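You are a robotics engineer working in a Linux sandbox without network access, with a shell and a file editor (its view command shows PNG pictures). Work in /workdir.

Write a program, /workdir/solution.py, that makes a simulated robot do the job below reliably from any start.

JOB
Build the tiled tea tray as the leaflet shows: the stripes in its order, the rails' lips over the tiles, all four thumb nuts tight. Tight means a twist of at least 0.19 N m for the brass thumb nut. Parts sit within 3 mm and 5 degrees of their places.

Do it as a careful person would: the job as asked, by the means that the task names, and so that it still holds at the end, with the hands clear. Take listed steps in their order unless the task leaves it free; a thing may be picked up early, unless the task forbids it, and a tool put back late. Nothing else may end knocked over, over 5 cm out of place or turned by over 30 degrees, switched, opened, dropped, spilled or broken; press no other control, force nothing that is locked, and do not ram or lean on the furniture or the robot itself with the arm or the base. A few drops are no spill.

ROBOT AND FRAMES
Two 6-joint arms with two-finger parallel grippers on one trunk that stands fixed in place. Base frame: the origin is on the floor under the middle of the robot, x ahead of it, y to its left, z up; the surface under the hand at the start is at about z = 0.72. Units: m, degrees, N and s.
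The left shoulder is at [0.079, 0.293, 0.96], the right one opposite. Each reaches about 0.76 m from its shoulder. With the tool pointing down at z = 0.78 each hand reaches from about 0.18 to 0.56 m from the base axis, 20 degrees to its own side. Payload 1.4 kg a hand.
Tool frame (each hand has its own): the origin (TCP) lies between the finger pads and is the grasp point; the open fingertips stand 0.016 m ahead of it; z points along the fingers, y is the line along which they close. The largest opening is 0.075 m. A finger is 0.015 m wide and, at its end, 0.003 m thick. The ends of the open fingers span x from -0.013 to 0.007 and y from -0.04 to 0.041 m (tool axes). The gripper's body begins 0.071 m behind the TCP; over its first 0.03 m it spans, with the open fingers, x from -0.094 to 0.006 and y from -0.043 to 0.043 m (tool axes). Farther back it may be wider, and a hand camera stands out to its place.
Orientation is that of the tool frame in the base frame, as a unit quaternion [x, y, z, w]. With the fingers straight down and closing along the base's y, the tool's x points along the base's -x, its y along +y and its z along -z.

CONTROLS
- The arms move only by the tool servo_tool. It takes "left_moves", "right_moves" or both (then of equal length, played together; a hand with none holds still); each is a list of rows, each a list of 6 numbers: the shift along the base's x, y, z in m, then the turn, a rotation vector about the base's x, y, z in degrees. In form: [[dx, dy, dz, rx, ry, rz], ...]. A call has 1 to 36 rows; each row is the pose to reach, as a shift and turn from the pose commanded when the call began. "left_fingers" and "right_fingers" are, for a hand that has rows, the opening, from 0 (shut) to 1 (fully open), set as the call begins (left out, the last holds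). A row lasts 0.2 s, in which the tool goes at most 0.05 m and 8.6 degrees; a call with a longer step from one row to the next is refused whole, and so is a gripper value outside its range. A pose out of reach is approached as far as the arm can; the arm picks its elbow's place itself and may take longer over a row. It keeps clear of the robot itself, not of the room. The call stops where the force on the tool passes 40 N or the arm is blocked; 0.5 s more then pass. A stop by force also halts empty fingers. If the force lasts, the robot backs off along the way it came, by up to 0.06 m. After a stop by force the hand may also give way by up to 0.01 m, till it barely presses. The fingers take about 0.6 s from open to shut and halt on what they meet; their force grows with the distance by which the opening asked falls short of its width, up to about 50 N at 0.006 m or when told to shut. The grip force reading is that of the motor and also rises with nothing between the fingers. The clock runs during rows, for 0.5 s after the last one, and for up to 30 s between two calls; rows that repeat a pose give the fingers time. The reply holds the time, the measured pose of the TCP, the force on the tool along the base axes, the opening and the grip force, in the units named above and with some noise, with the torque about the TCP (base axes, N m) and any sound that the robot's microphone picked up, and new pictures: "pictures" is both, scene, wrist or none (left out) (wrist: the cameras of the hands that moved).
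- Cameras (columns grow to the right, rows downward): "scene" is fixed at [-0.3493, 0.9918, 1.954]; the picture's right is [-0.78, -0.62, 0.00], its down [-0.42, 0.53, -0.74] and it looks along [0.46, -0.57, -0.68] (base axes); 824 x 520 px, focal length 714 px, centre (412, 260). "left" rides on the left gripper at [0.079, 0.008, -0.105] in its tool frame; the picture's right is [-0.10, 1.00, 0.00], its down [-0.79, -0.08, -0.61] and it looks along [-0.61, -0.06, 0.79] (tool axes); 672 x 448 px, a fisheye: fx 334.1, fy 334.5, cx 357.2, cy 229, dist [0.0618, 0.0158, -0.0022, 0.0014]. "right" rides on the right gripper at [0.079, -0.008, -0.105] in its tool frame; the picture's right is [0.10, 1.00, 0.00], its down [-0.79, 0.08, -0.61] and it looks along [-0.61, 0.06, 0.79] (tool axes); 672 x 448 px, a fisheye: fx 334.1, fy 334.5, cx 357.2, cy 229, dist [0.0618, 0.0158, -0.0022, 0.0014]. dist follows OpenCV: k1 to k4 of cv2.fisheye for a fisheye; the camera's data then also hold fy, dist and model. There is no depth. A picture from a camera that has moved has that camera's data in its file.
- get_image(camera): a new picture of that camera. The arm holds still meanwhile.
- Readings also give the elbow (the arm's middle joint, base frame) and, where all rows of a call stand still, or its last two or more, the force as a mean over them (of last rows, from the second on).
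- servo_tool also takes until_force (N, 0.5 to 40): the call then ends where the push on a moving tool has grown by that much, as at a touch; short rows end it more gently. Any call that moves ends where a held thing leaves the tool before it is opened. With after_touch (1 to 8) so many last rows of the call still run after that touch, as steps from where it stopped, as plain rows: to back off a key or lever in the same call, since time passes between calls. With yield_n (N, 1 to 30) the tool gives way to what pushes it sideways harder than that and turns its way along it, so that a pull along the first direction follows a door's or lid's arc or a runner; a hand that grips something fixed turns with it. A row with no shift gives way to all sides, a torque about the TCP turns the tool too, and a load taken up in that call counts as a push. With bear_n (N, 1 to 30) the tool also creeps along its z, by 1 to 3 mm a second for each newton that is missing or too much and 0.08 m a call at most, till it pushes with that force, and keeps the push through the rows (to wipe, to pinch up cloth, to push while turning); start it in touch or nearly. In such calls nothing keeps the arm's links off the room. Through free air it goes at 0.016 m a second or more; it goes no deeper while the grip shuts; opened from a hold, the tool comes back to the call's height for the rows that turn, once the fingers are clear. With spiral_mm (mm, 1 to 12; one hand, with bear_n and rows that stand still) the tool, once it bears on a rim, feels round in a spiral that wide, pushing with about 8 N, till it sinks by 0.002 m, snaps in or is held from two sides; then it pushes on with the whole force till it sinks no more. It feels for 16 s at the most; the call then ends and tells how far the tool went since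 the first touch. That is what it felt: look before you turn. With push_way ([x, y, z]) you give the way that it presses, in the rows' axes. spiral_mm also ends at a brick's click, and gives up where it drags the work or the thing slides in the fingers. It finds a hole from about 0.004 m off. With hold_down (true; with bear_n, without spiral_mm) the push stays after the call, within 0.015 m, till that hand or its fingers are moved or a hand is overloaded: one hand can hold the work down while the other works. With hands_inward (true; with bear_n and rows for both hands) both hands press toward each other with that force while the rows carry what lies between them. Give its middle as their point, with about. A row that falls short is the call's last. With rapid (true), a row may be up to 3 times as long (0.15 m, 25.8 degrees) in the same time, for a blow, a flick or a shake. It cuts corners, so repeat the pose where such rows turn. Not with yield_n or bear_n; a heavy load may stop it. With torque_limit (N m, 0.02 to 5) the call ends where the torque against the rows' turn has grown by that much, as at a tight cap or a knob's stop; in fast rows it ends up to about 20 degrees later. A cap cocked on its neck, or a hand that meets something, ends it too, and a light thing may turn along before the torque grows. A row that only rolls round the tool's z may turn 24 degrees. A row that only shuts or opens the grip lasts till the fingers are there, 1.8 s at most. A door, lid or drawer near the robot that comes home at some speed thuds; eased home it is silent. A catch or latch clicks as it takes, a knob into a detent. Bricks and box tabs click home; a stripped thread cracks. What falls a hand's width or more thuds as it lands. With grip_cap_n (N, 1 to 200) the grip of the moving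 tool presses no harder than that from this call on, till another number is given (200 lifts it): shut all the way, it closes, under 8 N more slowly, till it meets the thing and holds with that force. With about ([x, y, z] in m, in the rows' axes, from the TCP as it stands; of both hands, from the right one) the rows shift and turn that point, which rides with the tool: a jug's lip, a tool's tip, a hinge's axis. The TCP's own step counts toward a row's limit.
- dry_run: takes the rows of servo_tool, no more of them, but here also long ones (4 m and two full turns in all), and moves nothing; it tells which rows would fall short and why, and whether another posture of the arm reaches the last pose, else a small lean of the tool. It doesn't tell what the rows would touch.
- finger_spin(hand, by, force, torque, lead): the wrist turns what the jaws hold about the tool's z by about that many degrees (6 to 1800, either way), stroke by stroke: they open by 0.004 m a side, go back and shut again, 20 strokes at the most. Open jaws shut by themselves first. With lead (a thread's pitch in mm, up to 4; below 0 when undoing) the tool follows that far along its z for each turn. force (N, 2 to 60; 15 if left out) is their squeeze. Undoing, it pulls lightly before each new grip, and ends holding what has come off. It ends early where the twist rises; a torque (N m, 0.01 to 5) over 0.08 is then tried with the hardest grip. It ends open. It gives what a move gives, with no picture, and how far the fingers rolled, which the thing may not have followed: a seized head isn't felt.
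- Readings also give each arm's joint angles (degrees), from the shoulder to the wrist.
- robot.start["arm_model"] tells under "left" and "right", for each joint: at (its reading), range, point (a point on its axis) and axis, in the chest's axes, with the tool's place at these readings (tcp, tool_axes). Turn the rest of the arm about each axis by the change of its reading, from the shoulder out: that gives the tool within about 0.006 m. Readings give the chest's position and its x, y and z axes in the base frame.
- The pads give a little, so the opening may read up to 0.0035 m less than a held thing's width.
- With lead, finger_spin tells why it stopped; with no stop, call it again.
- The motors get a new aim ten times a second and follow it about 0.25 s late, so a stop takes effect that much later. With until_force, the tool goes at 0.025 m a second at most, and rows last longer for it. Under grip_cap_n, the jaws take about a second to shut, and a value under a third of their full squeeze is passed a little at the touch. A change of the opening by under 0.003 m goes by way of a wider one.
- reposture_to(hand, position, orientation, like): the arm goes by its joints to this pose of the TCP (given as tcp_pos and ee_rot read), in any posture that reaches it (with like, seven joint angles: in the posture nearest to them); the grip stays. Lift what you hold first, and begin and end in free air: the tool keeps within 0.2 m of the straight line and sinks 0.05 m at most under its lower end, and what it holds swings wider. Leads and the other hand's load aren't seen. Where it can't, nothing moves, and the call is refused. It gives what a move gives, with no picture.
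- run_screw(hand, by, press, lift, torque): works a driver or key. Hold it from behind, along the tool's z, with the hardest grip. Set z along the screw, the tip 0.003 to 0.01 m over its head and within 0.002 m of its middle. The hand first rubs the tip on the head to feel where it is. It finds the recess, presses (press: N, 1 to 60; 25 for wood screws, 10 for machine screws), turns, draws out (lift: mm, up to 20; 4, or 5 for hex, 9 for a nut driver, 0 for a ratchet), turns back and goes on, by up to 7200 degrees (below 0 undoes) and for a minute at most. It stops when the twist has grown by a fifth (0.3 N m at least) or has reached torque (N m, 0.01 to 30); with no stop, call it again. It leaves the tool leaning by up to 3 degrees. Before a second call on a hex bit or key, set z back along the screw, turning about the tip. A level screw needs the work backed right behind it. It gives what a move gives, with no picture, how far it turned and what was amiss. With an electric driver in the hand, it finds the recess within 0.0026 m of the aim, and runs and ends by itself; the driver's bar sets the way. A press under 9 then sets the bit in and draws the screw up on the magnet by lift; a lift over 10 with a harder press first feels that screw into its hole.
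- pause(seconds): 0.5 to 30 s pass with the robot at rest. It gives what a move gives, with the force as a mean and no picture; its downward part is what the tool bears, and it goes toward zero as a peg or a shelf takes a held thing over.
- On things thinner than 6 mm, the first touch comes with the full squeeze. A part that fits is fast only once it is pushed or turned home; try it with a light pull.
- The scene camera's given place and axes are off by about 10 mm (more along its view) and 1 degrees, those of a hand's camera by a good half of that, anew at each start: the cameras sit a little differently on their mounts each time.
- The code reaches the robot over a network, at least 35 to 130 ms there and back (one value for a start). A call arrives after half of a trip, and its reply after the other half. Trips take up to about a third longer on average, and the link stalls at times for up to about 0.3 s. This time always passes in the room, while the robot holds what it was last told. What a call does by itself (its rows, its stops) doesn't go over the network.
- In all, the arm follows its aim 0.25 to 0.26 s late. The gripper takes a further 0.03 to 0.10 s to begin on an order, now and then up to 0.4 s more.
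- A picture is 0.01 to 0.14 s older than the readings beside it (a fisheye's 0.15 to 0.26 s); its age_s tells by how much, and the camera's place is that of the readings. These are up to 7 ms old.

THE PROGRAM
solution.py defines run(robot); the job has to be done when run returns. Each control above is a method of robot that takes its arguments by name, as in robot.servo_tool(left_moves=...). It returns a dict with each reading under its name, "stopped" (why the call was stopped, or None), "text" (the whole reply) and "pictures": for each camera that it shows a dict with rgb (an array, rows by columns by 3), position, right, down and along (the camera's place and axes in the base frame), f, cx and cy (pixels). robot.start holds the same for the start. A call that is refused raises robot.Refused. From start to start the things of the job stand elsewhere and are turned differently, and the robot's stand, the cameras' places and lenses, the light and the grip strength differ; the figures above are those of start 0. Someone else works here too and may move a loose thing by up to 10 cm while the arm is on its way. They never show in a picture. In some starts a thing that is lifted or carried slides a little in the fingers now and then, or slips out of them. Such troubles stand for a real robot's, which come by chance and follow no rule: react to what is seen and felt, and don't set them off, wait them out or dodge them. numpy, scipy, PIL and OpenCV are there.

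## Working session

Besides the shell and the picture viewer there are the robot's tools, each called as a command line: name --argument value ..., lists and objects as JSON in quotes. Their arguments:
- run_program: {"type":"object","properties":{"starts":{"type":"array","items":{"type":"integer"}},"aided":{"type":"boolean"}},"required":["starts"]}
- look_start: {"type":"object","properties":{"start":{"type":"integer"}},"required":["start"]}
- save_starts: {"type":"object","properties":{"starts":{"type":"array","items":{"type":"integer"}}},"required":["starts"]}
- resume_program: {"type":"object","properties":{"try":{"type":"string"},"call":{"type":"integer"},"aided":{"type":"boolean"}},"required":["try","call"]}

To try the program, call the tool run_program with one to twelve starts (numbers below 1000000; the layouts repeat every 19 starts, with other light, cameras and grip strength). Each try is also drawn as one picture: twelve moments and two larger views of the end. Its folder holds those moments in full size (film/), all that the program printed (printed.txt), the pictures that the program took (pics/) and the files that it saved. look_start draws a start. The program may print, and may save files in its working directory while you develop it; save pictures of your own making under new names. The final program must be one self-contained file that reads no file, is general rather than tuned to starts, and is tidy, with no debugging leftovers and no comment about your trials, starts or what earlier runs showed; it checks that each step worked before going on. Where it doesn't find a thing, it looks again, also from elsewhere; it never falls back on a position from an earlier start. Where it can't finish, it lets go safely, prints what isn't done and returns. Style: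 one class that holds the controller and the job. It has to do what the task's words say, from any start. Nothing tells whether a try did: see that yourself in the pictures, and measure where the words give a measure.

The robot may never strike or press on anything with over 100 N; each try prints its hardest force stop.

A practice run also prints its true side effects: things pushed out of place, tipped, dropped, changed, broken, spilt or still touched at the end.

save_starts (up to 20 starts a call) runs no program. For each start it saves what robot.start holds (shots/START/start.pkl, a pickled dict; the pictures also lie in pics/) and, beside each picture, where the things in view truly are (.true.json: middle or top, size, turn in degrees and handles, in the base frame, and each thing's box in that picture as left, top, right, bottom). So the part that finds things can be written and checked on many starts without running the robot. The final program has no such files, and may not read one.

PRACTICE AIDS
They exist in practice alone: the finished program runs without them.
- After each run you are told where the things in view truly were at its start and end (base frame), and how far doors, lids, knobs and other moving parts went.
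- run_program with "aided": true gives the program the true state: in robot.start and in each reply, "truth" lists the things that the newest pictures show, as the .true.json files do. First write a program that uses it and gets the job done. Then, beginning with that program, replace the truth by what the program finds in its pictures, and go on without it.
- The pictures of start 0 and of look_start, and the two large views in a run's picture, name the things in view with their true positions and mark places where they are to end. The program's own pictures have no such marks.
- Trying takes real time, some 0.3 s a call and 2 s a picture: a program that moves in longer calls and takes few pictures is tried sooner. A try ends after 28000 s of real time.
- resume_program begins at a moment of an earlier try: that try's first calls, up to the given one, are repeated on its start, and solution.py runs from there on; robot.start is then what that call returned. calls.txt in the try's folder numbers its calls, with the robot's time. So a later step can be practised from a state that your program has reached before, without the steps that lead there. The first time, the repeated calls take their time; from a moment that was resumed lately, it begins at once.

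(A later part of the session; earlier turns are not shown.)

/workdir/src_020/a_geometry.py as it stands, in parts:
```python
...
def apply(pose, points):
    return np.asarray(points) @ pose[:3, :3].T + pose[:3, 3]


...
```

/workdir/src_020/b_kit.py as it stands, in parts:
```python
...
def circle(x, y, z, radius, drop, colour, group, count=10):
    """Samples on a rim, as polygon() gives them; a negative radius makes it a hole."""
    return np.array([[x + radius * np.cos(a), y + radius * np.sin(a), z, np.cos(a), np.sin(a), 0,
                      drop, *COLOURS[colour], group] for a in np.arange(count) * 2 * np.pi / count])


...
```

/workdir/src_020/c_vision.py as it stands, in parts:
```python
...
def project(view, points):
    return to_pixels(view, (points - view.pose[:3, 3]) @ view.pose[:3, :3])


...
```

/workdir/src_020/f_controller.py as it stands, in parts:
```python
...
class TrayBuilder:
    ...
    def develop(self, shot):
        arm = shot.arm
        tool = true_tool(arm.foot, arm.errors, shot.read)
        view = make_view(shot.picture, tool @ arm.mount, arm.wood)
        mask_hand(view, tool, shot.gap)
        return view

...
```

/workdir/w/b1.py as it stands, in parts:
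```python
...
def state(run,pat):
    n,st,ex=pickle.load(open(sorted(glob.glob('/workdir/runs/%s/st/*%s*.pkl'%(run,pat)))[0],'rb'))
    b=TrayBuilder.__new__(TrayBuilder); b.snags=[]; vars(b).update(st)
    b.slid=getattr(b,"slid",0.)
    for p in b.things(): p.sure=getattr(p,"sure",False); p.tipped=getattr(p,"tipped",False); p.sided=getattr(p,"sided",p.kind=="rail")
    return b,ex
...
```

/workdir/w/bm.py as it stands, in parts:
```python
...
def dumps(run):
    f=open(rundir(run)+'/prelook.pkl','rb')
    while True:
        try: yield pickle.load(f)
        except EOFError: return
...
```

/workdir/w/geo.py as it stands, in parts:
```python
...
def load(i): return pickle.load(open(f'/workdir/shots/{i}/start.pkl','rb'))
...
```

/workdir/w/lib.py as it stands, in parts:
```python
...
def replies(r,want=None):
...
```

View /workdir/runs/020_start130/film.png

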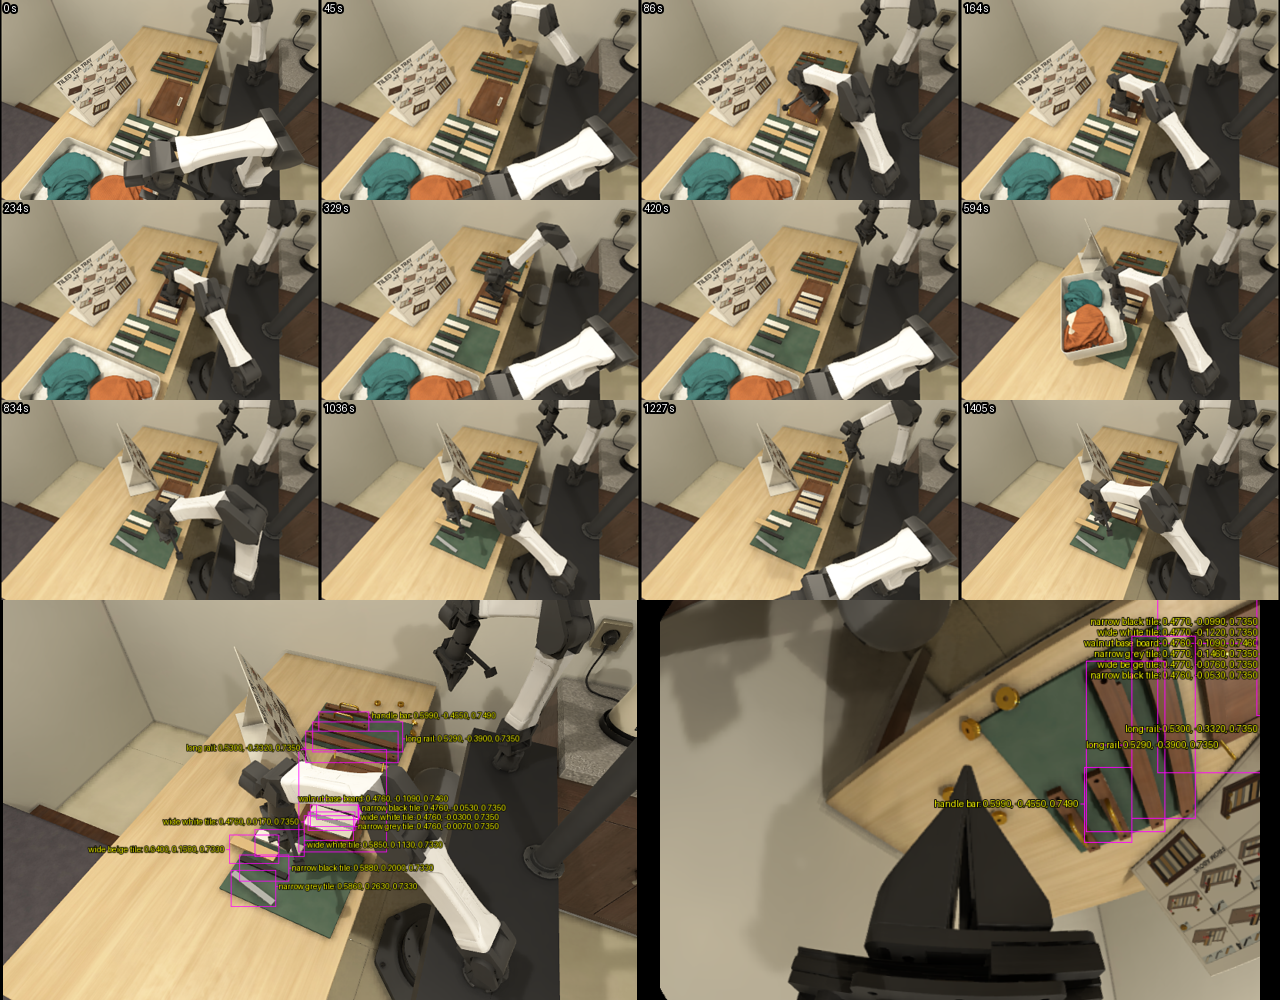

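```bash
cd /workdir; awk '$1>=163 && $1<=180' runs/020_start130/log.txt | cut -c1-330; python - <<'E'
import pickle
f=open('runs/020_start130/replies.pkl','rb'); rs=[]
try:
    while True: rs.append(pickle.load(f))
except EOFError: pass
print(type(rs[0]), [type(y) for y in rs[0]] if not isinstance(rs[0],dict) else rs[0].keys())
for x in rs[164:168]:
    for y in (x if not isinstance(x,dict) else [x]):
        if isinstance(y,dict) and 'text' in y: print(y['text'][:900]); print()
        elif isinstance(y,dict): print({k:(v if not isinstance(v,list) else [[round(a,3) for a in r] for r in v]) for k,v in y.items()})
E
```

```text
 163  402.2    . r [459.4 -122.0 758.4 2.5] lag [-1.1 0.6 -2.2 0.2 0.2 0.2] F [-0.8 0.8 0.3] Mz 0.02 G 0 gap 36.4    
 164  404.0    . r [458.2 -121.6 779.3 2.5] lag [-1.3 0.4 -5.1 0.0 0.1 0.0] F [-0.3 -0.7 -0.8] Mz -0.01 G 0 gap 36.4   PIC 
 164  404.0 look [0.4 -0.7 -0.4 -0.1 -0.1 -0.0] fix [1.1 0.1 -0.8 0.1 0.0 0.1] share 0.75 focus 0.93 [471.7 -122.8 730.0 0.5] tilt 0.00
 164  404.0 TILE 6 merit 0.93 [0.6 1.2 0.0 0.0 0.0 0.3]
 164  404.0 STEP 8 tile 8
 165  419.6    . r [265.5 -483.1 949.9 -40.1] lag [1.0 0.5 -2.3 -0.1 -0.1 0.1] F [-0.1 -0.8 0.1] Mz -0.01 G 0 gap 36.4    
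 166  424.4    . l [548.0 327.6 820.8 0.1] lag [0.0 0.0 -0.0 0.0 0.0 0.0] F [-5.2 1.5 3.3] Mz 0.01 G 1 gap 27.4 stopped in row 17 (left hand): the force on the tool passed its limit at 45 N (the readings are from after the stop); the commanded pose is now the measured one  PIC 
 166  424.4 TROUBLE the left hand was stopped
 167  425.8    . l [549.0 325.7 819.1 0.1] lag [1.0 -1.9 -1.7 -0.7 -0.7 -0.1] F [0.9 0.2 1.6] Mz 0.00 G 0 gap 35.1    
 168  426.8    . l [549.1 325.0 814.6 0.2] lag [0.2 -0.7 -4.5 -0.3 -0.8 0.0] F [5.9 0.8 0.3] Mz 0.03 G 1 gap 35.2    
 169  440.3    . l [567.2 311.6 772.3 0.5] lag [-0.5 3.5 -1.9 0.2 -0.6 -0.1] F [0.9 1.4 3.1] Mz 0.03 G 1 gap 27.6   PIC 
 169  440.3 look [-0.1 2.7 -1.5 -0.1 0.2 0.0] fix [-0.1 2.7 -1.5 -0.1 0.2 0.0] share 0.80 focus 0.70 [583.1 308.0 728.0 0.0] tilt 0.00
 169  440.3 PLAN tile-grey [583.1 308.0 728.0 0.0] left cost 0.23 off -22.23 rot [0.0 -8.0 0.0] spot [435.8 -59.0 740.0 -14.8]
 170  442.2    . l [567.9 309.8 754.9 0.4] lag [0.6 5.4 5.1 1.0 -0.7 -0.1] F [-3.5 2.3 9.9] Mz 0.05 G 1 gap 27.6    
 170  442.2 TROUBLE something beside the tile is in the way of the fingers
 171  444.0    . l [567.9 310.2 755.3 0.5] lag [0.6 5.8 5.5 1.2 -0.8 0.1] F [-2.4 0.6 0.8] Mz -0.03 G 0 gap 35.7    
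 172  445.9    . l [569.0 306.4 800.9 0.6] lag [0.9 -4.1 -5.5 -0.9 -0.7 -0.1] F [-0.8 -0.3 -1.2] Mz 0.03 G 0 gap 35.7    
 173  448.7    . l [558.1 302.3 834.8 -25.7] lag [-12.7 -9.6 -9.7 -3.3 4.0 1.9] F [-3.5 0.1 -7.0] Mz 0.17 G 56 gap 2.8   PIC 
 173  448.7 look [0.2 -3.0 -1.1 0.4 0.6 0.9] fix [0.2 -3.0 -1.1 0.4 0.6 0.9] share 0.24
 174  452.5    . l [574.8 286.0 843.8 30.5] lag [8.0 -11.3 -1.7 -1.5 -0.1 -0.8] F [-5.1 1.8 -5.4] Mz -0.01 G 56 gap 3.0   PIC 
 174  452.5 look [-1.2 1.5 1.2 -0.5 -0.3 0.0] fix [-0.6 -1.4 -0.2 -0.1 0.2 0.9] share 0.16
 174  452.5 scan [583.1 308.0 720.0] found tile-grey [586.5 272.3 728.8 174.4] 0.48 missing []
 175  472.6    . l [568.5 283.9 779.1 -6.6] lag [6.7 8.3 3.5 1.9 -3.1 -0.3] F [-7.2 1.8 -0.2] Mz 0.15 G 2 gap 27.3   PIC 
 175  472.6 look [3.2 1.7 0.3 -0.1 0.2 0.2] fix [2.2 0.1 0.1 -0.2 0.4 1.1] share 0.19 focus 0.09 [579.3 273.5 728.0 173.0] tilt 0.00
 175  472.6 TROUBLE the tile is not where it was
 176  474.2    . l [566.8 284.5 776.6 -7.3] lag [0.8 3.5 -0.6 0.9 -0.7 -1.0] F [3.7 0.3 -1.4] Mz 0.03 G 0 gap 35.5    
 177  475.6    . l [568.0 288.3 806.6 -8.5] lag [1.1 3.6 -0.3 1.2 -0.4 -0.9] F [5.0 0.6 0.0] Mz 0.01 G 0 gap 35.5    
 178  478.5    . l [550.4 275.4 839.2 -31.7] lag [-17.2 -2.6 -5.4 -1.5 3.5 -0.0] F [-2.6 0.8 -7.9] Mz 0.14 G 56 gap 3.4   PIC 
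 178  478.5 look [-0.6 -1.9 -0.4 0.1 0.6 0.6] fix [-0.6 -1.9 -0.4 0.1 0.6 0.6] share 0.17
 179  482.3    . l [574.7 252.3 845.2 26.9] lag [11.5 -10.1 0.1 -1.0 0.4 -0.8] F [-6.5 1.0 -6.5] Mz 0.02 G 56 gap 3.4   PIC 
 179  482.3 look [-0.2 -0.4 0.1 -0.1 -0.4 -0.1] fix [-0.5 -2.0 -0.6 -0.0 0.2 0.5] share 0.13
 179  482.3 scan [579.3 273.5 720.0] found missing [('tile', 'grey')]
 180  491.4    . l [362.8 234.8 843.1 -42.8] lag [-16.0 7.2 -1.8 -0.7 1.4 -0.2] F [3.4 0.9 -6.5] Mz -0.01 G 56 gap 3.5   PIC 
 180  491.4 look [-2.9 -1.8 -0.6 0.0 -0.0 -0.2] fix [-2.9 -1.8 -0.6 0.0 -0.0 -0.2] share 0.08
<class 'tuple'> [<class 'int'>, <class 'str'>, <class 'dict'>, <class 'dict'>]
{'right_moves': [[-0.001, 0.001, 0.006, 0.209, 0.182, 0.232], [-0.001, 0.001, 0.006, 0.209, 0.182, 0.232], [-0.001, 0.001, 0.024, 0.209, 0.182, 0.232], [-0.001, 0.001, 0.024, 0.209, 0.182, 0.232], [-0.001, 0.001, 0.024, 0.209, 0.182, 0.232], [-0.001, 0.001, 0.024, 0.209, 0.182, 0.232]], 'pictures': 'wrist'}
t: 404.0
left_tcp_pos: [0.2639, 0.4845, 0.9478]
left_ee_rot: [-0.361, 0.927, 0.057, 0.086]
left_force: [-0.7, -0.2, -0.3]
left_mean force: [-0.49, -0.31, -0.21]
left_moment: [-0.01, 0.03, -0.03]
left_finger_gap: 0.0414
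left_finger_force: 0.1
left_joint angles: [-40.7, 0.0, 0.0, 111.1, 57.4, 92.8, 1.6]
left_elbow: [0.0751, 0.3123, 1.226]
right_tcp_pos: [0.4582, -0.1216, 0.7793]
right_ee_rot: [-0.021, 0.999, 0.011, -0.049]
right_force: [-0.3, -0.7, -0.8]
right_mean force: [0.68, 0.18, -1.43]
right_moment: [0.02, 0.01, -0.01]
right_finger_gap: 0.0364
right_finger_force: 0.0
right_joint angles: [21.1, 62.6, 0.0, 56.6, 65.6, 86.9, 18.5]
right_elbow: [0.2984, -0.2061, 1.0796]
right joints allow a turn about the tool's z of: [100.0, -140.0]
chest position: [0.0002, 0.0001, 0.9601]
chest axes: [[1.0, 0.0, 0.0], [0.0, 1.0, 0.0], [0.0, 0.0, 1.0]]

{'right_moves': [[-0.001, 0.0, 0.023, -0.002, 0.114, 0.001], [-0.001, 0.0, 0.023, -0.002, 0.114, 0.001], [-0.013, -0.033, 0.043, -0.09, -2.167, -0.143], [-0.028, -0.063, 0.064, -0.182, -4.447, -0.28], [-0.044, -0.091, 0.084, -0.277, -6.727, -0.41], [-0.061, -0.117, 0.105, -0.376, -9.008, -0.533], [-0.081, -0.14, 0.125, -0.477, -11.288, -0.648], [-0.101, -0.159, 0.146, -0.582, -13.568, -0.756], [-0.122, -0.176, 0.166, -0.689, -15.849, -0.856], [-0.122, -0.176, 0.166, -0.689, -15.849, -0.856], [-0.125, -0.21, 0.167, -1.748, -15.834, -7.8], [-0.131, -0.244, 0.167, -2.811, -15.769, -14.743], [-0.141, -0.276, 0.167, -3.877, -15.652, -21.686], [-0.156, -0.307, 0.167, -4.945, -15.483, -28.627], [-0.174, -0.335, 0.168, -6.016, -15.261, -35.567], [-0.195, -0.362, 0.168, -7.088, -14.985, -42.506], [-0.195, -0.362, 0.168, -7.088, -14.985, -42.506]]}
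t: 419.6
left_tcp_pos: [0.264, 0.4844, 0.9477]
left_ee_rot: [-0.361, 0.927, 0.057, 0.086]
left_force: [-0.1, 0.9, -0.2]
left_moment: [0.0, -0.01, -0.02]
left_finger_gap: 0.0414
left_finger_force: 0.1
left_joint angles: [-40.7, 0.0, 0.0, 111.1, 57.4, 92.8, 1.6]
left_elbow: [0.0751, 0.3123, 1.226]
right_tcp_pos: [0.2655, -0.4831, 0.9499]
right_ee_rot: [0.342, 0.935, -0.036, 0.087]
right_force: [-0.1, -0.8, 0.1]
right_moment: [-0.01, -0.02, -0.01]
right_finger_gap: 0.0364
right_finger_force: 0.1
right_joint angles: [-41.4, 0.7, 0.0, 109.8, 58.7, 90.2, -1.3]
right_elbow: [0.0778, -0.3115, 1.2252]
right joints allow a turn about the tool's z of: [120.0, -120.0]
chest position: [0.0002, 0.0001, 0.9601]
chest axes: [[1.0, 0.0, 0.0], [0.0, 1.0, 0.0], [0.0, 0.0, 1.0]]

{'left_fingers': 0.36, 'left_moves': [[0.002, -0.003, -0.001, 0.268, 0.117, -0.333], [0.002, -0.003, -0.001, 0.268, 0.117, -0.333], [0.03, -0.003, -0.013, 0.095, 0.199, -4.134], [0.059, -0.007, -0.026, -0.073, 0.293, -7.935], [0.089, -0.014, -0.039, -0.234, 0.399, -11.736], [0.119, -0.024, -0.052, -0.389, 0.516, -15.538], [0.148, -0.036, -0.065, -0.536, 0.644, -19.339], [0.177, -0.053, -0.078, -0.676, 0.783, -23.141], [0.205, -0.072, -0.091, -0.809, 0.932, -26.943], [0.233, -0.094, -0.103, -0.933, 1.093, -30.745], [0.259, -0.119, -0.116, -1.048, 1.263, -34.547], [0.283, -0.147, -0.129, -1.154, 1.444, -38.35], [0.306, -0.179, -0.142, -1.251, 1.635, -42.152], [0.306, -0.179, -0.142, -1.251, 1.635, -42.152], [0.306, -0.179, -0.174, -1.251, 1.634, -42.152], [0.306, -0.179, -0.174, -1.251, 1.634, -42.152], [0.306, -0.179, -0.174, -1.251, 1.634, -42.152], [0.306, -0.179, -0.174, -1.251, 1.634, -42.152]], 'pictures': 'wrist'}
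t: 424.4
left_tcp_pos: [0.548, 0.3276, 0.8208]
left_ee_rot: [-0.004, 0.996, 0.07, 0.047]
left_force: [-5.2, 1.5, 3.3]
left_mean force: [-0.07, 0.65, 40.64]
left_moment: [0.12, 0.04, 0.01]
left_finger_gap: 0.0274
left_finger_force: 0.8
left_joint angles: [-0.5, 64.0, 0.0, 42.8, 67.8, 98.0, -0.4]
left_elbow: [0.3162, 0.3005, 1.0779]
right_tcp_pos: [0.2656, -0.4831, 0.9498]
right_ee_rot: [0.342, 0.935, -0.036, 0.086]
right_force: [-0.8, 1.3, -1.5]
right_mean force: [0.37, -0.65, -0.72]
right_moment: [-0.02, 0.03, -0.02]
right_finger_gap: 0.0364
right_finger_force: 0.0
right_joint angles: [-41.4, 0.7, 0.0, 109.8, 58.7, 90.2, -1.3]
right_elbow: [0.0786, -0.3174, 1.2212]
left joints allow a turn about the tool's z of: [120.0, -120.0]
chest position: [0.0002, 0.0001, 0.9601]
chest axes: [[1.0, 0.0, 0.0001], [0.0, 1.0, 0.0], [-0.0001, 0.0, 1.0]]
stops so far: 1, the hardest at 45 N
stopped in ro

{'grip_cap_n': 200, 'left_fingers': 0.47200000000000003, 'left_moves': [[0.0, 0.0, -0.0, 0.0, 0.0, 0.0], [0.0, 0.0, -0.0, 0.0, 0.0, 0.0], [0.0, 0.0, -0.0, 0.0, 0.0, 0.0]]}
t: 425.8
left_tcp_pos: [0.549, 0.3257, 0.8191]
left_ee_rot: [-0.004, 0.997, 0.064, 0.053]
left_force: [0.9, 0.2, 1.6]
left_mean force: [3.2, 0.27, 2.07]
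left_moment: [0.07, 0.05, 0.0]
left_finger_gap: 0.0351
left_finger_force: 0.3
left_joint angles: [-0.5, 63.3, 0.0, 44.5, 66.1, 97.2, -0.4]
left_elbow: [0.3167, 0.3014, 1.0812]
right_tcp_pos: [0.2656, -0.4831, 0.9498]
right_ee_rot: [0.342, 0.935, -0.036, 0.086]
right_force: [-0.1, 1.8, -0.4]
right_mean force: [-1.35, 0.93, -0.63]
right_moment: [-0.01, -0.02, -0.02]
right_finger_gap: 0.0364
right_finger_force: 0.0
right_joint angles: [-41.4, 0.7, 0.0, 109.8, 58.7, 90.2, -1.3]
right_elbow: [0.0786, -0.3174, 1.2212]
left joints allow a turn about the tool's z of: [120.0, -120.0]
chest position: [0.0002, 0.0001, 0.9601]
chest axes: [[1.0, 0.0, 0.0], [0.0, 1.0, 0.0], [0.0, 0.0, 1.0]]
stops so far: 1, the hardest at 45 N
```

```bash
cd /workdir; sed -n '/def calibrate/,$p' src/f_controller.py; grep -n "CLUTTER_HEIGHT\|def find_clutter\|def find_mats\|def block" src/*.py; sed -n '/^def find_mats/,/^def ground_height/p' src/e_search.py
```

```text
    def calibrate(self, arm, sightings):
        """Measures where the arm's camera sits and how its readings err, on pictures of the board."""
        shots = self.photograph(arm, [((0, 0), arm.way * yaw, tilt, distance) for yaw, tilt, distance in (
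            (0, 10, 0.34), (50, 15, 0.31), (90, 8, 0.28), (20, 32, 0.31), (-10, 3, 0.25), (-45, 12, 0.29),
            (-85, 25, 0.29))], 0.075)
        arm.wood = np.median([wood_colour(shot.picture) for shot in shots], 0)
        mean = dict(shots[0].picture, rgb=np.mean([shot.picture['rgb'] for shot in shots], 0, np.float32))
        arm.mount, share = fit_mount(make_view(mean, arm.mount, arm.wood), np.mean([shot.gap for shot in shots]))
        dbg('mount', arm.side, share)  #dbg
        for spread in (1.0, 0.3, 1.5):
            self.sight(shots, sightings, spread)
        return sum(shot.weight is not None for shot in shots) >= 4 and share > 0.5

    def sight(self, shots, sightings, spread):
        """Adds those shots to the sightings in which the board can be made out."""
        for shot in shots:
            if shot.weight is None:
                view = self.develop(shot)
                weight, clear = lock_on_board(view, self.board, spread * freedom_of(25, 25, 25, 4, 4, 4))
                dbg('lock', shot.arm.side, clear)  #dbg
                if clear > 0.6:
                    shot.on_board, shot.weight = inverse(self.board.pose) @ view.pose, weight
                    sightings.append(shot)
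                    self.fit_errors(sightings)

    def fit_errors(self, sightings):
        """Fits both arms' errors and the board's place to the cameras' poses as seen on the board."""
        size, origin = len(ARM_ERRORS), self.board.pose
        scatter = np.diag(np.repeat([0.6 * MM, 0.15 * DEG], 3) ** 2)

        def board_at(x):
            return nudged(origin, np.r_[x[-3:-1], 0, 0, 0, x[-1]])

        def misfit(x, shot):
            errors = x[:size] if shot.arm.side == 'left' else x[size:-3]
            return difference(board_at(x) @ shot.on_board, true_tool(shot.arm.foot, errors, shot.read) @ shot.arm.mount)

        x = np.r_[self.arms['left'].errors, self.arms['right'].errors, 0, 0, 0]
        spread = np.r_[ARM_ERRORS, ARM_ERRORS, 0.05, 0.05, 0.2]
        for shot in sightings:
            if len(sightings) < 4 or not hasattr(shot, 'slopes'):
                base = misfit(x, shot)
                shot.slopes = np.array([base - misfit(x + step, shot) for step in 1e-5 * np.eye(len(x))]).T / 1e-5
        for _ in range(3):
            information, pull = np.diag(spread ** -2), -x / spread ** 2
            for shot in sightings:
                weight, off = np.linalg.inv(np.linalg.inv(shot.weight) + scatter), misfit(x, shot)
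                weight /= np.sqrt(1 + off @ weight @ off / 25)
                information += shot.slopes.T @ weight @ shot.slopes
                pull += shot.slopes.T @ weight @ off
            x = x + np.linalg.solve(information, pull)
        self.arms['left'].errors, self.arms['right'].errors, self.board.pose = x[:size], x[size:-3], board_at(x)
        dbg_fit(np.array([misfit(x, shot) for shot in sightings]))  #dbg

    def survey(self):
        """Calibrates the arms on the board, then finds the mats and the kit's parts around it."""
        self.sight_board()
        self.workers = [arm for arm in self.arms.values() if self.distance(arm, self.board.pose) < 0.68]
        sightings, shots = [], []
        for arm in reversed(self.workers):
            if not self.calibrate(arm, sightings) and not self.calibrate(arm, sightings):
                raise RuntimeError(f'the {arm.side} camera does not make out the board')
            for side in (-arm.way,) if len(self.workers) > 1 else (1, -1):
                shots += self.photograph(arm, [((side * u, v), side * yaw, 12, 0.29) for u, v, yaw in (
                    (0.10, 0.22, -25), (0.30, 0.20, 30), (0.40, 0.08, -30), (0.36, -0.06, 20), (0.27, -0.08, -20),
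                    (0.22, -0.02, 50))], 0)
        dbg_save(self, 'shots', sightings, shots)  #dbg
        self.take_stock(sightings, shots)

    def take_stock(self, sightings, shots):
        """Finds the mats and the parts in the survey's pictures.  The first finds serve to align the
        views, doubtful parts are then found anew, and the calibration is refined."""
        board, everything = self.board, sightings + shots
        self.sight(shots, sightings, 0.3)
        views = [self.develop(shot) for shot in everything]
        for shot, view in zip(everything, views):
            if shot.weight is not None:
                view.pose = board.pose @ shot.on_board
        for index in range(3):
            plan = plan_view(views, board.pose @ rigid((0, 0.11, 0)), (0.64, 0.31))
            self.mats = find_mats(plan)
            for part in self.parts:
                part.merit = clearness(best_views(views, part.pose[:3, 3]), part, [])
            self.parts = [part for part in self.parts if part.merit > 0.68]
            guesses = guess_places(plan, self.missing(), self.things())
            self.parts += find_parts(views, guesses, self.missing(), self.things(), self.mats)
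            if index < 2:
                weights = align_views(views, board, self.parts)
            dbg('stock', len(self.parts), 'missing', self.missing())  #dbg
        self.clutter, to_board = find_clutter(plan, board, self.things() + self.mats), inverse(board.pose)
        for shot, view, weight in zip(everything, views, weights):
            shot.on_board, shot.weight = to_board @ view.pose, weight
        self.fit_errors(everything)
        for thing in self.parts + self.mats + self.clutter:
            thing.pose = board.pose @ to_board @ thing.pose
        for part in self.parts:
            settle_part(part, self.others(part))
            part.merit *= not leans(part)
        return views, plan  #dbg

    def missing(self):
        names = list(KIT)
        for part in self.parts:
            names.remove((part.kind, part.colour))
        return names
src/e_search.py:4:PLAN_STEP, CLUTTER_HEIGHT = 0.002, 0.085
src/e_search.py:58:def block(kind, pose, boxes):
src/e_search.py:62:def find_mats(plan):
src/e_search.py:77:def find_clutter(plan, board, things):
src/e_search.py:92:                [(u[bands == k].min(), v[bands == k].min(), 0), (u[bands == k].max(), v[bands == k].max(), CLUTTER_HEIGHT)]
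src/e_touch.py:103:            low = world[:, 2] < TABLE + CLUTTER_HEIGHT + above
src/e_touch.py:164:    def blocked(pose):
def find_mats(plan):
    """The green mats, as things with a pose and a box."""
    green = (likeness(plan.colour, COLOURS['mat'], (0.6, 0.07, 0.12)) > 0.3).astype(np.uint8) * plan.seen
    green = cv2.morphologyEx(green, cv2.MORPH_OPEN, np.ones((2, 2)))
    count, labels = cv2.connectedComponents(cv2.dilate(green, np.ones((19, 19))))
    mats = []
    for label in range(1, count):
        points = plan.grid[(labels == label) & (green > 0)][:, :2]
        if len(points) * PLAN_STEP ** 2 > 0.01:
            middle, size, angle = cv2.minAreaRect(points.astype(np.float32))
            mats.append(block('mat', flat_pose(*middle, TABLE, angle * DEG),
                              [box(size[0] / 2 - MM, size[1] / 2 - MM, 0, MAT_HEIGHT)]))
    return mats


def find_clutter(plan, board, things):
    """Whatever else stands beside or behind the kit, as rows of boxes."""
    bare = likeness(cv2.blur(plan.colour, (3, 3)), (-0.1, 0, -0.03), (0.9, 0.05, 0.055)) > 0.25
    local = apply(inverse(board.pose), plan.grid)
    other = ~bare & plan.seen & (local[..., 1] > -0.07)
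    other &= (ground_height(plan.grid.reshape(-1, 3), things, 0.006) == TABLE).reshape(other.shape)
    other = (cv2.blur(other.astype(np.float32), (7, 7)) > 0.5).astype(np.uint8)
    other = cv2.morphologyEx(other, cv2.MORPH_OPEN, np.ones((19, 19)), borderValue=0)
    count, labels = cv2.connectedComponents(other)
    clutter = []
    for label in range(1, count):
        u, v = local[labels == label][:, :2].T
        bands = np.floor((v - v.min()) / 0.01)
        if len(u) * PLAN_STEP ** 2 > 0.004:
            clutter.append(block('clutter', board.pose, [
                [(u[bands == k].min(), v[bands == k].min(), 0), (u[bands == k].max(), v[bands == k].max(), CLUTTER_HEIGHT)]
                for k in np.unique(bands)]))
    return clutter


def find_strips(plan, shapes):
    """Guesses at where strips of each (length, width) lie, as rows of score, x, y, yaw and colour.
    A strip needs a step of colour along both sides and at both ends."""
    scale = np.float32([1, 4, 2.5])
    image = plan.colour * scale
    heading = np.arctan2(*(plan.grid[1, 0] - plan.grid[0, 0])[1::-1])
    guesses = {shape: [np.zeros((0, 7))] for shape in shapes}
    for angle in np.arange(0, np.pi, 3 * DEG) if shapes else ():
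        colour, place = turned(plan, image, angle)
        streaks, bands = cv2.blur(colour, (31, 1))[:, ::2], cv2.blur(colour, (2, 5))[:, ::2]
        sides = ((np.roll(streaks, 1, 0) - np.roll(streaks, -1, 0)) ** 2) @ np.ones(3, np.float32)
        ends = ((np.roll(bands, 1, 1) - np.roll(bands, -1, 1)) ** 2) @ np.ones(3, np.float32)
        sides, ends = (np.log(0.05 + g / (g + 0.008)) for g in (sides, cv2.dilate(ends, np.ones((1, 2)))))
        for length, width in shapes:
            end, piece = round(length / 4 / PLAN_STEP), round((length / 2 - 0.035) / 2 / PLAN_STEP)
            low, high = int(width / 2 / PLAN_STEP), round(width / PLAN_STEP) - int(width / 2 / PLAN_STEP)
            loose = (sides + cv2.dilate(sides, np.ones((3, 1)))) / 2
            pair = np.roll(loose, low, 0) + np.roll(loose, -high, 0)
            score = pair + sum(np.roll(term, way * shift, 1)
                               for term, shift in ((pair, piece), (ends, end)) for way in (-1, 1))
            rows, columns = peaks_of(score, -6.5, 60)
            spots = np.clip(columns[:, None] + np.linspace(-piece, piece, 5).astype(int), 0, score.shape[1] - 1)
            inside = np.median(streaks[rows[:, None], spots], 1) / scale
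            guesses[length, width].append(np.c_[score[rows, columns], place(rows, 2 * columns)[:, :2],
                                                np.full(len(rows), heading + angle), inside])
    return {shape: np.vstack(rows) for shape, rows in guesses.items()}


def find_beige(plan):
    """Rows of x, y and yaw, best first, where a strip of a wide tile's size is yellower and brighter than
    all round it.  Little else tells a beige tile from the table's wood."""
    glow = np.clip(0.05 + 0.3 * plan.colour[..., 0] - plan.colour[..., 2], 0, 0.2) * plan.seen
    glow *= likeness(plan.colour, COLOURS['beige'], (0.9, 0.1, 1))
    heading, guesses = np.arctan2(*(plan.grid[1, 0] - plan.grid[0, 0])[1::-1]), []
    for angle in np.arange(0, np.pi, 3 * DEG):
        image, place = turned(plan, glow.astype(np.float32), angle)
        sides, ends = cv2.blur(image, (65, 3)), cv2.blur(image, (5, 13))
        around = np.array([np.roll(band, way * shift, axis)
                           for band, shift, axis in ((sides, 11, 0), (ends, 40, 1)) for way in (-1, 1)])
        score = cv2.blur(image, (69, 15)) - (around.max(0) + around.mean(0)) / 2
        rows, columns = peaks_of(score, 0.01, 8)
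        guesses.append(np.c_[score[rows, columns], place(rows, columns)[:, :2], np.full(len(rows), heading + angle)])
    guesses = np.vstack(guesses)
    return guesses[np.argsort(-guesses[:, 0]), 1:]


def find_discs(plan):
    """Places, best first, where a brass patch of a nut's size lies."""
    brass = likeness(plan.colour, COLOURS['brass'], (0.9, 0.3, 0.45)) * np.clip(-plan.colour[..., 2] / 0.4, 0, 1)
    brass = (brass * plan.seen).astype(np.float32)
    score = cv2.GaussianBlur(brass, (0, 0), 3) - cv2.GaussianBlur(brass, (0, 0), 9)
    return plan.grid[peaks_of(score, 0.12, 30)][:, :2]


def ground_height(points, things, margin=0.0):
```

```bash
cd /workdir; python w/v.py 020_start130 166 169 173 174 -s 0.9 -c 2 -n; cat w/b1.py | head -20; cd w; OMP_NUM_THREADS=1 python - <<'E'
from b1 import *
b=state('020_start130','*step8*')
b=b[0] if isinstance(b,tuple) else b
np.set_printoptions(precision=0,suppress=True,linewidth=200)
for c in b.clutter:
    print('clutter')
    for lo,hi in c.boxes[::2]: print(apply(c.pose,np.array([lo,hi])).ravel()*1000)
for m in b.mats: print('mat',m.pose[:2,3]*1000,m.boxes*1000)
E
```

```text
from lib import *
def state(run,pat):
    n,st,ex=pickle.load(open(sorted(glob.glob('/workdir/runs/%s/st/*%s*.pkl'%(run,pat)))[0],'rb'))
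    b=TrayBuilder.__new__(TrayBuilder); b.snags=[]; vars(b).update(st)
    b.slid=getattr(b,"slid",0.)
    for p in b.things(): p.sure=getattr(p,"sure",False); p.tipped=getattr(p,"tipped",False); p.sided=getattr(p,"sided",p.kind=="rail")
    return b,ex
def crop(view,p,r=70,s=2.2):
    u=project(view,np.array([p]))[0].astype(int); im=np.pad(view.image[...,::-1],((r+300,r+300),(r+300,r+300),(0,0)))
    u=np.clip(u,-299,900); return cv2.resize(im[u[1]+300:u[1]+300+2*r,u[0]+300:u[0]+300+2*r] if u[1]<740 else im[:2*r,:2*r],None,fx=s,fy=s,interpolation=cv2.INTER_CUBIC)
if __name__=='__main__':
    rows=[]
    for run,pats,p in (('015_start97',('0162_scan','0177_scan'),(.614,.097,.725)),('015_start95',('step9',),(.662,.246,.725))):
        ims=[]
        if run.endswith('97'):
            for pat in pats:
                b,(views,place)=state(run,pat); ims+=[crop(v,p,110,1.4) for v in views]
        else:
            b,(sightings,shots)=state(run,'shots')
            views=best_views([b.develop(s) for s in sightings+shots],np.array(p),4); ims=[crop(v,p,110,1.4) for v in views]
clutter
[398. 531. 720. 407. 367. 805.]
[418. 531. 720. 429. 367. 805.]
[438. 531. 720. 449. 367. 805.]
[458. 531. 720. 467. 359. 805.]
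[478. 531. 720. 487. 359. 805.]
[498. 531. 720. 509. 359. 805.]
[518. 531. 720. 529. 359. 805.]
[538. 531. 720. 549. 359. 805.]
[558. 531. 720. 569. 361. 805.]
[578. 532. 720. 587. 362. 805.]
[598. 532. 720. 607. 366. 805.]
[618. 532. 720. 627. 366. 805.]
[638. 532. 720. 647. 366. 805.]
[658. 532. 720. 667. 368. 805.]
[678. 532. 720. 687. 372. 805.]
[698. 532. 720. 707. 372. 805.]
[718. 532. 720. 727. 374. 805.]
[738. 532. 720. 747. 376. 805.]
[758. 532. 720. 767. 378. 805.]
[778. 532. 720. 787. 378. 805.]
[798. 532. 720. 807. 376. 805.]
[818. 533. 720. 827. 377. 805.]
[838. 533. 720. 847. 377. 805.]
[858. 533. 720. 867. 379. 805.]
[878. 533. 720. 887. 379. 805.]
clutter
[ 735.  -62.  720.  743. -178.  805.]
[ 754.   72.  720.  763. -182.  805.]
[ 774.  208.  720.  783. -184.  805.]
[ 794.  238.  720.  803. -190.  805.]
[ 814.  238.  720.  825. -193.  805.]
[ 834.  239.  720.  845. -203.  805.]
[ 854.  237.  720.  863. -205.  805.]
[ 874.  237.  720.  883. -205.  805.]
mat [503. 200.] [[[-152. -118.    0.]
  [ 152.  118.    8.]]]
mat [ 521. -427.] [[[-172. -116.    0.]
  [ 172.  116.    8.]]]
```

View /workdir/w/a.png

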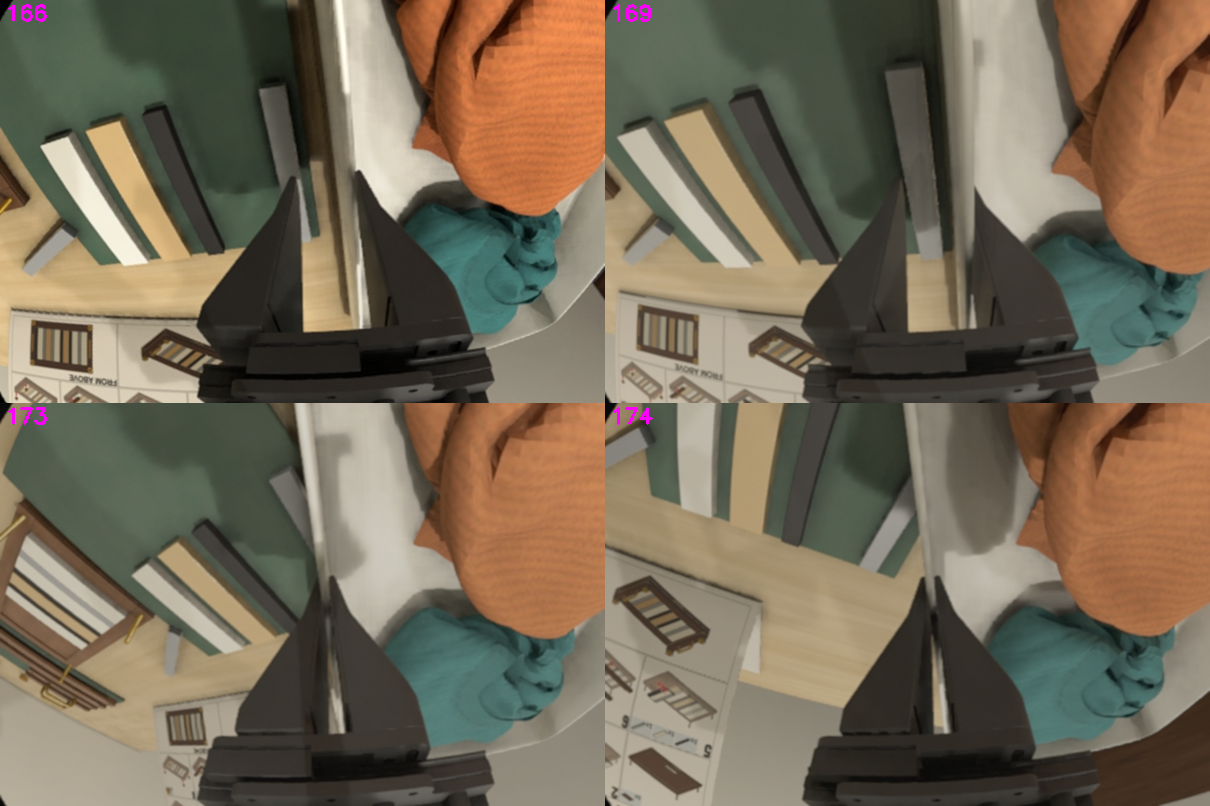

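```bash
cd /workdir; python - <<'E'
import json,glob
seen={}
for f in sorted(glob.glob('shots/*/pics/*.true.json')+glob.glob('shots/*/*.true.json')):
    s=int(f.split('/')[1]); d=json.load(open(f))
    th=d if isinstance(d,list) else d.get('things',d)
    for t in th:
        if isinstance(t,dict) and any(k in t.get('name','') for k in ('basket','leaflet','tile board')): seen.setdefault((s,t['name']),{k:v for k,v in t.items() if k not in('name','box')})
for k in sorted(seen)[:40]: print(k,seen[k])
E
cd w; OMP_NUM_THREADS=1 python - <<'E'
from b1 import *
import inspect
print([n for n in dir() if 'ray' in n or 'back' in n.lower() or 'sight' in n])
E
grep -n "^def " ../src/c_vision.py ../src/a_geometry.py ../src/d_arm.py | cut -d: -f3 | tr '\n' ';' | cut -c1-2500; grep -n "FINGER_" ../src/c_vision.py ../src/d_arm.py | head
```

```text
['FINGER_BACK', 'TrayBuilder', 'backward']
def camera_pose(picture);def make_view(picture, pose, wood);def to_pixels(view, local);def project(view, points);def sample(image, pixels, nearest=False);def balanced(view, rgb);def log_colour(rgb);def likeness(colour, wanted, spread=(0.7, 0.07, 0.2));def mask_hand(view, tool, gap);def mask_part(view, part);def hidden(points, eye, parts);def visible_outline(view, part, others);def apart_from_edges(view, things);def find_edges(view, edge, reach);def measure(view, part, others, reach);def response(edge, pivot);def agreement(edge, width, shift=0.0);def best_guess(score, size, count=300, rounds=5);def search_step(edges, pivot, freedom, reach);def movable(thing, freedom, pivot=None, expected=None);def polish(views, parts, free, others=(), widths=(1.6, 1.1, 0.9));def freedom_of(*deviations, axes=np.eye(3));def support(views, part, others=(), width=1.3);def register(view, anchors, others, freedom, pivot,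 reach);def wood_colour(picture);def ground_grid(low, high, z, step);def walnut_in(colour);def lock_on_board(view, board, freedom);def finger_outline(gap);def fit_mount(view, gap);def rigid(shift=(0, 0, 0), turn=(0, 0, 0));def flat_pose(x, y, z, yaw);def inverse(pose);def apply(pose, points);def nudged(pose, step, pivot=None);def difference(goal, pose, pivot=None);def raised(pose, height);def yaw_of(pose);def wrap(angle, period=2 * np.pi);def norm(vectors);def unit(vectors);def without(things, *unwanted);def frame(axes, origin);def quaternion_pose(position, quaternion);def about(axis, angle);def tool_pose(position, yaw=0.0, tilt=0.0, lean=0.0);def forward(joints);def backward(pose);def joint_offsets(errors, joints);def true_tool(foot, errors, read);def joints_for(foot, errors, tool);def joint_room(joints);def stand_room(foot, read);def path_between(start, goal, pace);
../src/c_vision.py:4:FINGER_Z = np.array([-68, -50, -40, -30, -20, -10, -5, 0, 4, 8, 12, 16]) * MM
../src/c_vision.py:5:FINGER_THICKNESS = np.array([31, 23.7, 19.6, 15.45, 11.25, 7.25, 6.5, 5.6, 4.9, 4.2, 3.5, 2.7]) * MM
../src/c_vision.py:6:FINGER_BACK = -np.array([80, 65, 56.5, 47.4, 38.6, 29.7, 25.1, 20.7, 16.9, 12.2, 7.7, 3.2]) * MM
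../src/c_vision.py:7:FINGER_FRONT, TIP = 0.006, 0.016
../src/c_vision.py:64:    front = np.full_like(FINGER_Z, FINGER_FRONT)
../src/c_vision.py:65:    hulls = [[(x, y, z) for x in (-0.09, FINGER_FRONT) for y in np.linspace(-0.05, 0.05, 9)
../src/c_vision.py:68:        hulls.append(np.vstack([np.c_[x, side * (gap / 2 + y), FINGER_Z] for x, y in
../src/c_vision.py:69:                                ((front, 0 * front), (FINGER_BACK, 0 * front), (front, FINGER_THICKNESS))]))
../src/c_vision.py:344:        thickness, back = np.interp(z, FINGER_Z, FINGER_THICKNESS), np.interp(z, FINGER_Z, FINGER_BACK)
../src/c_vision.py:345:        curves = [(np.c_[np.full(40, FINGER_FRONT), side * (gap / 2 + thickness), z], (0, -side, 0)),
```

```bash
cd /workdir; ls shots | head -30; ls shots/0 shots/0/pics 2>/dev/null| head; grep -l basket -r shots --include=*.json | head -3; python - <<'E'
import json,glob
for f in sorted(glob.glob('shots/**/*.true.json',recursive=True)+glob.glob('runs/00*/**/*.true.json',recursive=True)):
    s=open(f).read()
    if 'basket' in s:
        d=json.load(open(f)); 
        for t in (d if isinstance(d,list) else d.get('things',[])):
            if 'basket' in json.dumps(t): print(f,json.dumps(t)[:250])
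E
sed -n 1,57p src/e_search.py
```

```text
0
1
10
11
12
13
14
15
16
17
18
2
3
4
5
6
7
8
9
shots/0:
pics
start.pkl

shots/0/pics:
000_left.json
000_left.png
000_left.true.json
000_right.json
000_right.png

# ---------------------------------------------------------------- finding things on the table

PLAN_STEP, CLUTTER_HEIGHT = 0.002, 0.085


def plan_view(views, origin, half, z=TABLE + 0.014, step=PLAN_STEP):
    """The log colours of a level square round the origin's pose, blended from the views."""
    grid = apply(flat_pose(*origin[:2, 3], z, yaw_of(origin)), ground_grid(-np.array(half), half, 0.0, step))
    total, weights = np.zeros(grid.shape, np.float32), np.zeros(grid.shape[:2], np.float32)
    for view in views:
        pixels, sight = project(view, grid), view.pose[:3, 3] - grid
        weight = sample(view.clear, pixels, True) * (sight[..., 2] / (sight * sight).sum(-1)) ** 4
        total += weight[..., None] * log_colour(balanced(view, sample(view.image, pixels)))
        weights += weight
    return Record(colour=total / np.maximum(weights, 1e-9)[..., None], seen=weights > 0, grid=grid)


def turned(plan, image, angle):
    """The image turned so that the direction at that angle runs along its rows; also a function
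    from a place in it to the point on the table."""
    rows, columns = image.shape[:2]
    c, s = np.cos(angle), np.sin(angle)
    size = np.array([abs(c) * rows + abs(s) * columns, abs(s) * rows + abs(c) * columns]).astype(int)
    matrix = np.array([[s, c], [c, -s]])
    matrix = np.c_[matrix, np.array([columns, rows]) / 2 - matrix @ size / 2]
    image = cv2.warpAffine(image, matrix, tuple(size.tolist()), flags=cv2.INTER_LINEAR | cv2.WARP_INVERSE_MAP)
    corner = plan.grid[0, 0]
    axes = np.array([plan.grid[0, 1] - corner, plan.grid[1, 0] - corner])
    return image, lambda row, column: corner + np.stack([column, row, np.ones_like(row)], -1) @ matrix.T @ axes


def peaks_of(score, floor, count):
    rows, columns = np.nonzero((score > floor) & (score >= cv2.dilate(score, np.ones((7, 7)))))
    order = np.argsort(-score[rows, columns])[:count]
    return rows[order], columns[order]


def find_board(views, origin, half):
    """The board's rough pose, its front toward the robot, or None."""
    step = 0.006
    plan = plan_view(views, origin, half, TABLE + FRAME_TOP, step)
    walnut = np.minimum(1.5 * walnut_in(plan.colour), 1) * plan.seen
    wood = likeness(plan.colour, (0, 0, 0), (0.6, 0.06, 0.12)) * plan.seen
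    best, pose = 0.4, None
    for angle in np.arange(0, np.pi, 4 * DEG):
        image, place = turned(plan, np.dstack([walnut, 0.3 * wood - walnut]).astype(np.float32), angle)
        inner, outer = cv2.blur(image, (55, 31)), cv2.blur(image[..., 1], (63, 39))
        score = inner[..., 0] + (outer * 63 * 39 - inner[..., 1] * 55 * 31) / (63 * 39 - 55 * 31)
        if score.max() > best:
            best, middle = score.max(), place(*np.unravel_index(score.argmax(), score.shape))
            pose = flat_pose(*middle[:2], TABLE, angle + yaw_of(origin))
    if pose is not None and pose[:2, 1] @ pose[:2, 3] < 0:
        pose = pose @ about(2, np.pi)
    return pose
```

```bash
cd /workdir/w; OMP_NUM_THREADS=1 python - <<'E'
from b1 import *
b,_=state('020_start130','step1.')
_,(sightings,shots)=state('020_start130','shots')
views=[b.develop(s) for s in shots if s.arm.side=='left']
for s in shots: s.arm=b.arms[s.arm.side]
views=[b.develop(s) for s in shots if s.arm.side=='left']
ims=[]
for v in views[:6]:
    im=v.image[...,::-1].astype(np.uint8).copy() if v.image.max()>2 else (v.image[...,::-1]*255).astype(np.uint8).copy()
    for y,z,c in ((.345,.804,(0,0,255)),(.355,.804,(0,255,0)),(.355,.72,(255,0,0))):
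        P=np.c_[np.linspace(.4,.75,30),np.full(30,y),np.full(30,z)]
        for u in project(v,P):
            if np.isfinite(u).all() and abs(u).max()<2000: cv2.circle(im,tuple(u.astype(int)),1,c,-1)
    cv2.putText(im,str(np.round(v.pose[:3,3]*1000)),(5,20),0,.6,(255,0,255),2)
    ims.append(cv2.resize(im,None,fx=.8,fy=.8,interpolation=cv2.INTER_AREA))
cv2.imwrite('a.png',np.vstack([np.hstack(ims[:3]),np.hstack(ims[3:6])]))
E
```

```text
Traceback (most recent call last):
  File "<stdin>", line 2, in <module>
  File "/workdir/w/b1.py", line 3, in state
    n,st,ex=pickle.load(open(sorted(glob.glob('/workdir/runs/%s/st/*%s*.pkl'%(run,pat)))[0],'rb'))
                             ~~~~~~~~~~~~~~~~~~~~~~~~~~~~~~~~~~~~~~~~~~~~~~~~~~~~~~~~~~~^^^
IndexError: list index out of range
```

View /workdir/w/a.png

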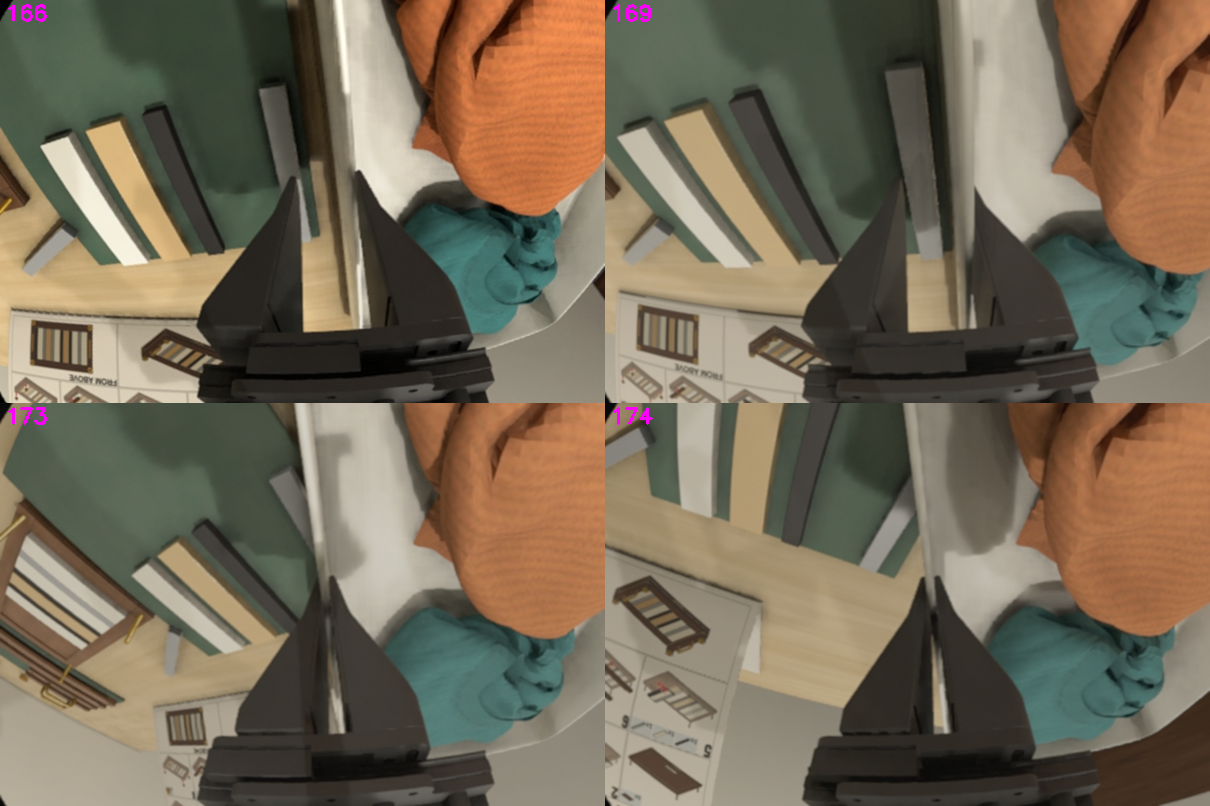

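```bash
cd /workdir/w; OMP_NUM_THREADS=1 python - <<'E'
from b1 import *
b,_=state('020_start130','step2')
_,(sightings,shots)=state('020_start130','shots')
for s in shots: s.arm=b.arms[s.arm.side]
views=[b.develop(s) for s in shots if s.arm.side=='left']
ims=[]
for v in views[:6]:
    im=v.image[...,::-1].astype(np.uint8).copy() if v.image.max()>2 else (v.image[...,::-1]*255).astype(np.uint8).copy()
    for y,z,c in ((.345,.804,(0,0,255)),(.355,.804,(0,255,0)),(.355,.72,(255,0,0))):
        P=np.c_[np.linspace(.4,.75,30),np.full(30,y),np.full(30,z)]
        for u in project(v,P):
            if np.isfinite(u).all() and abs(u).max()<2000: cv2.circle(im,tuple(u.astype(int)),1,c,-1)
    cv2.putText(im,str(np.round(v.pose[:3,3]*1000)),(5,20),0,.6,(255,0,255),2)
    ims.append(cv2.resize(im,None,fx=.8,fy=.8,interpolation=cv2.INTER_AREA))
cv2.imwrite('a.png',np.vstack([np.hstack(ims[:3]),np.hstack(ims[3:6])]))
E
```

```text
(no output)
```

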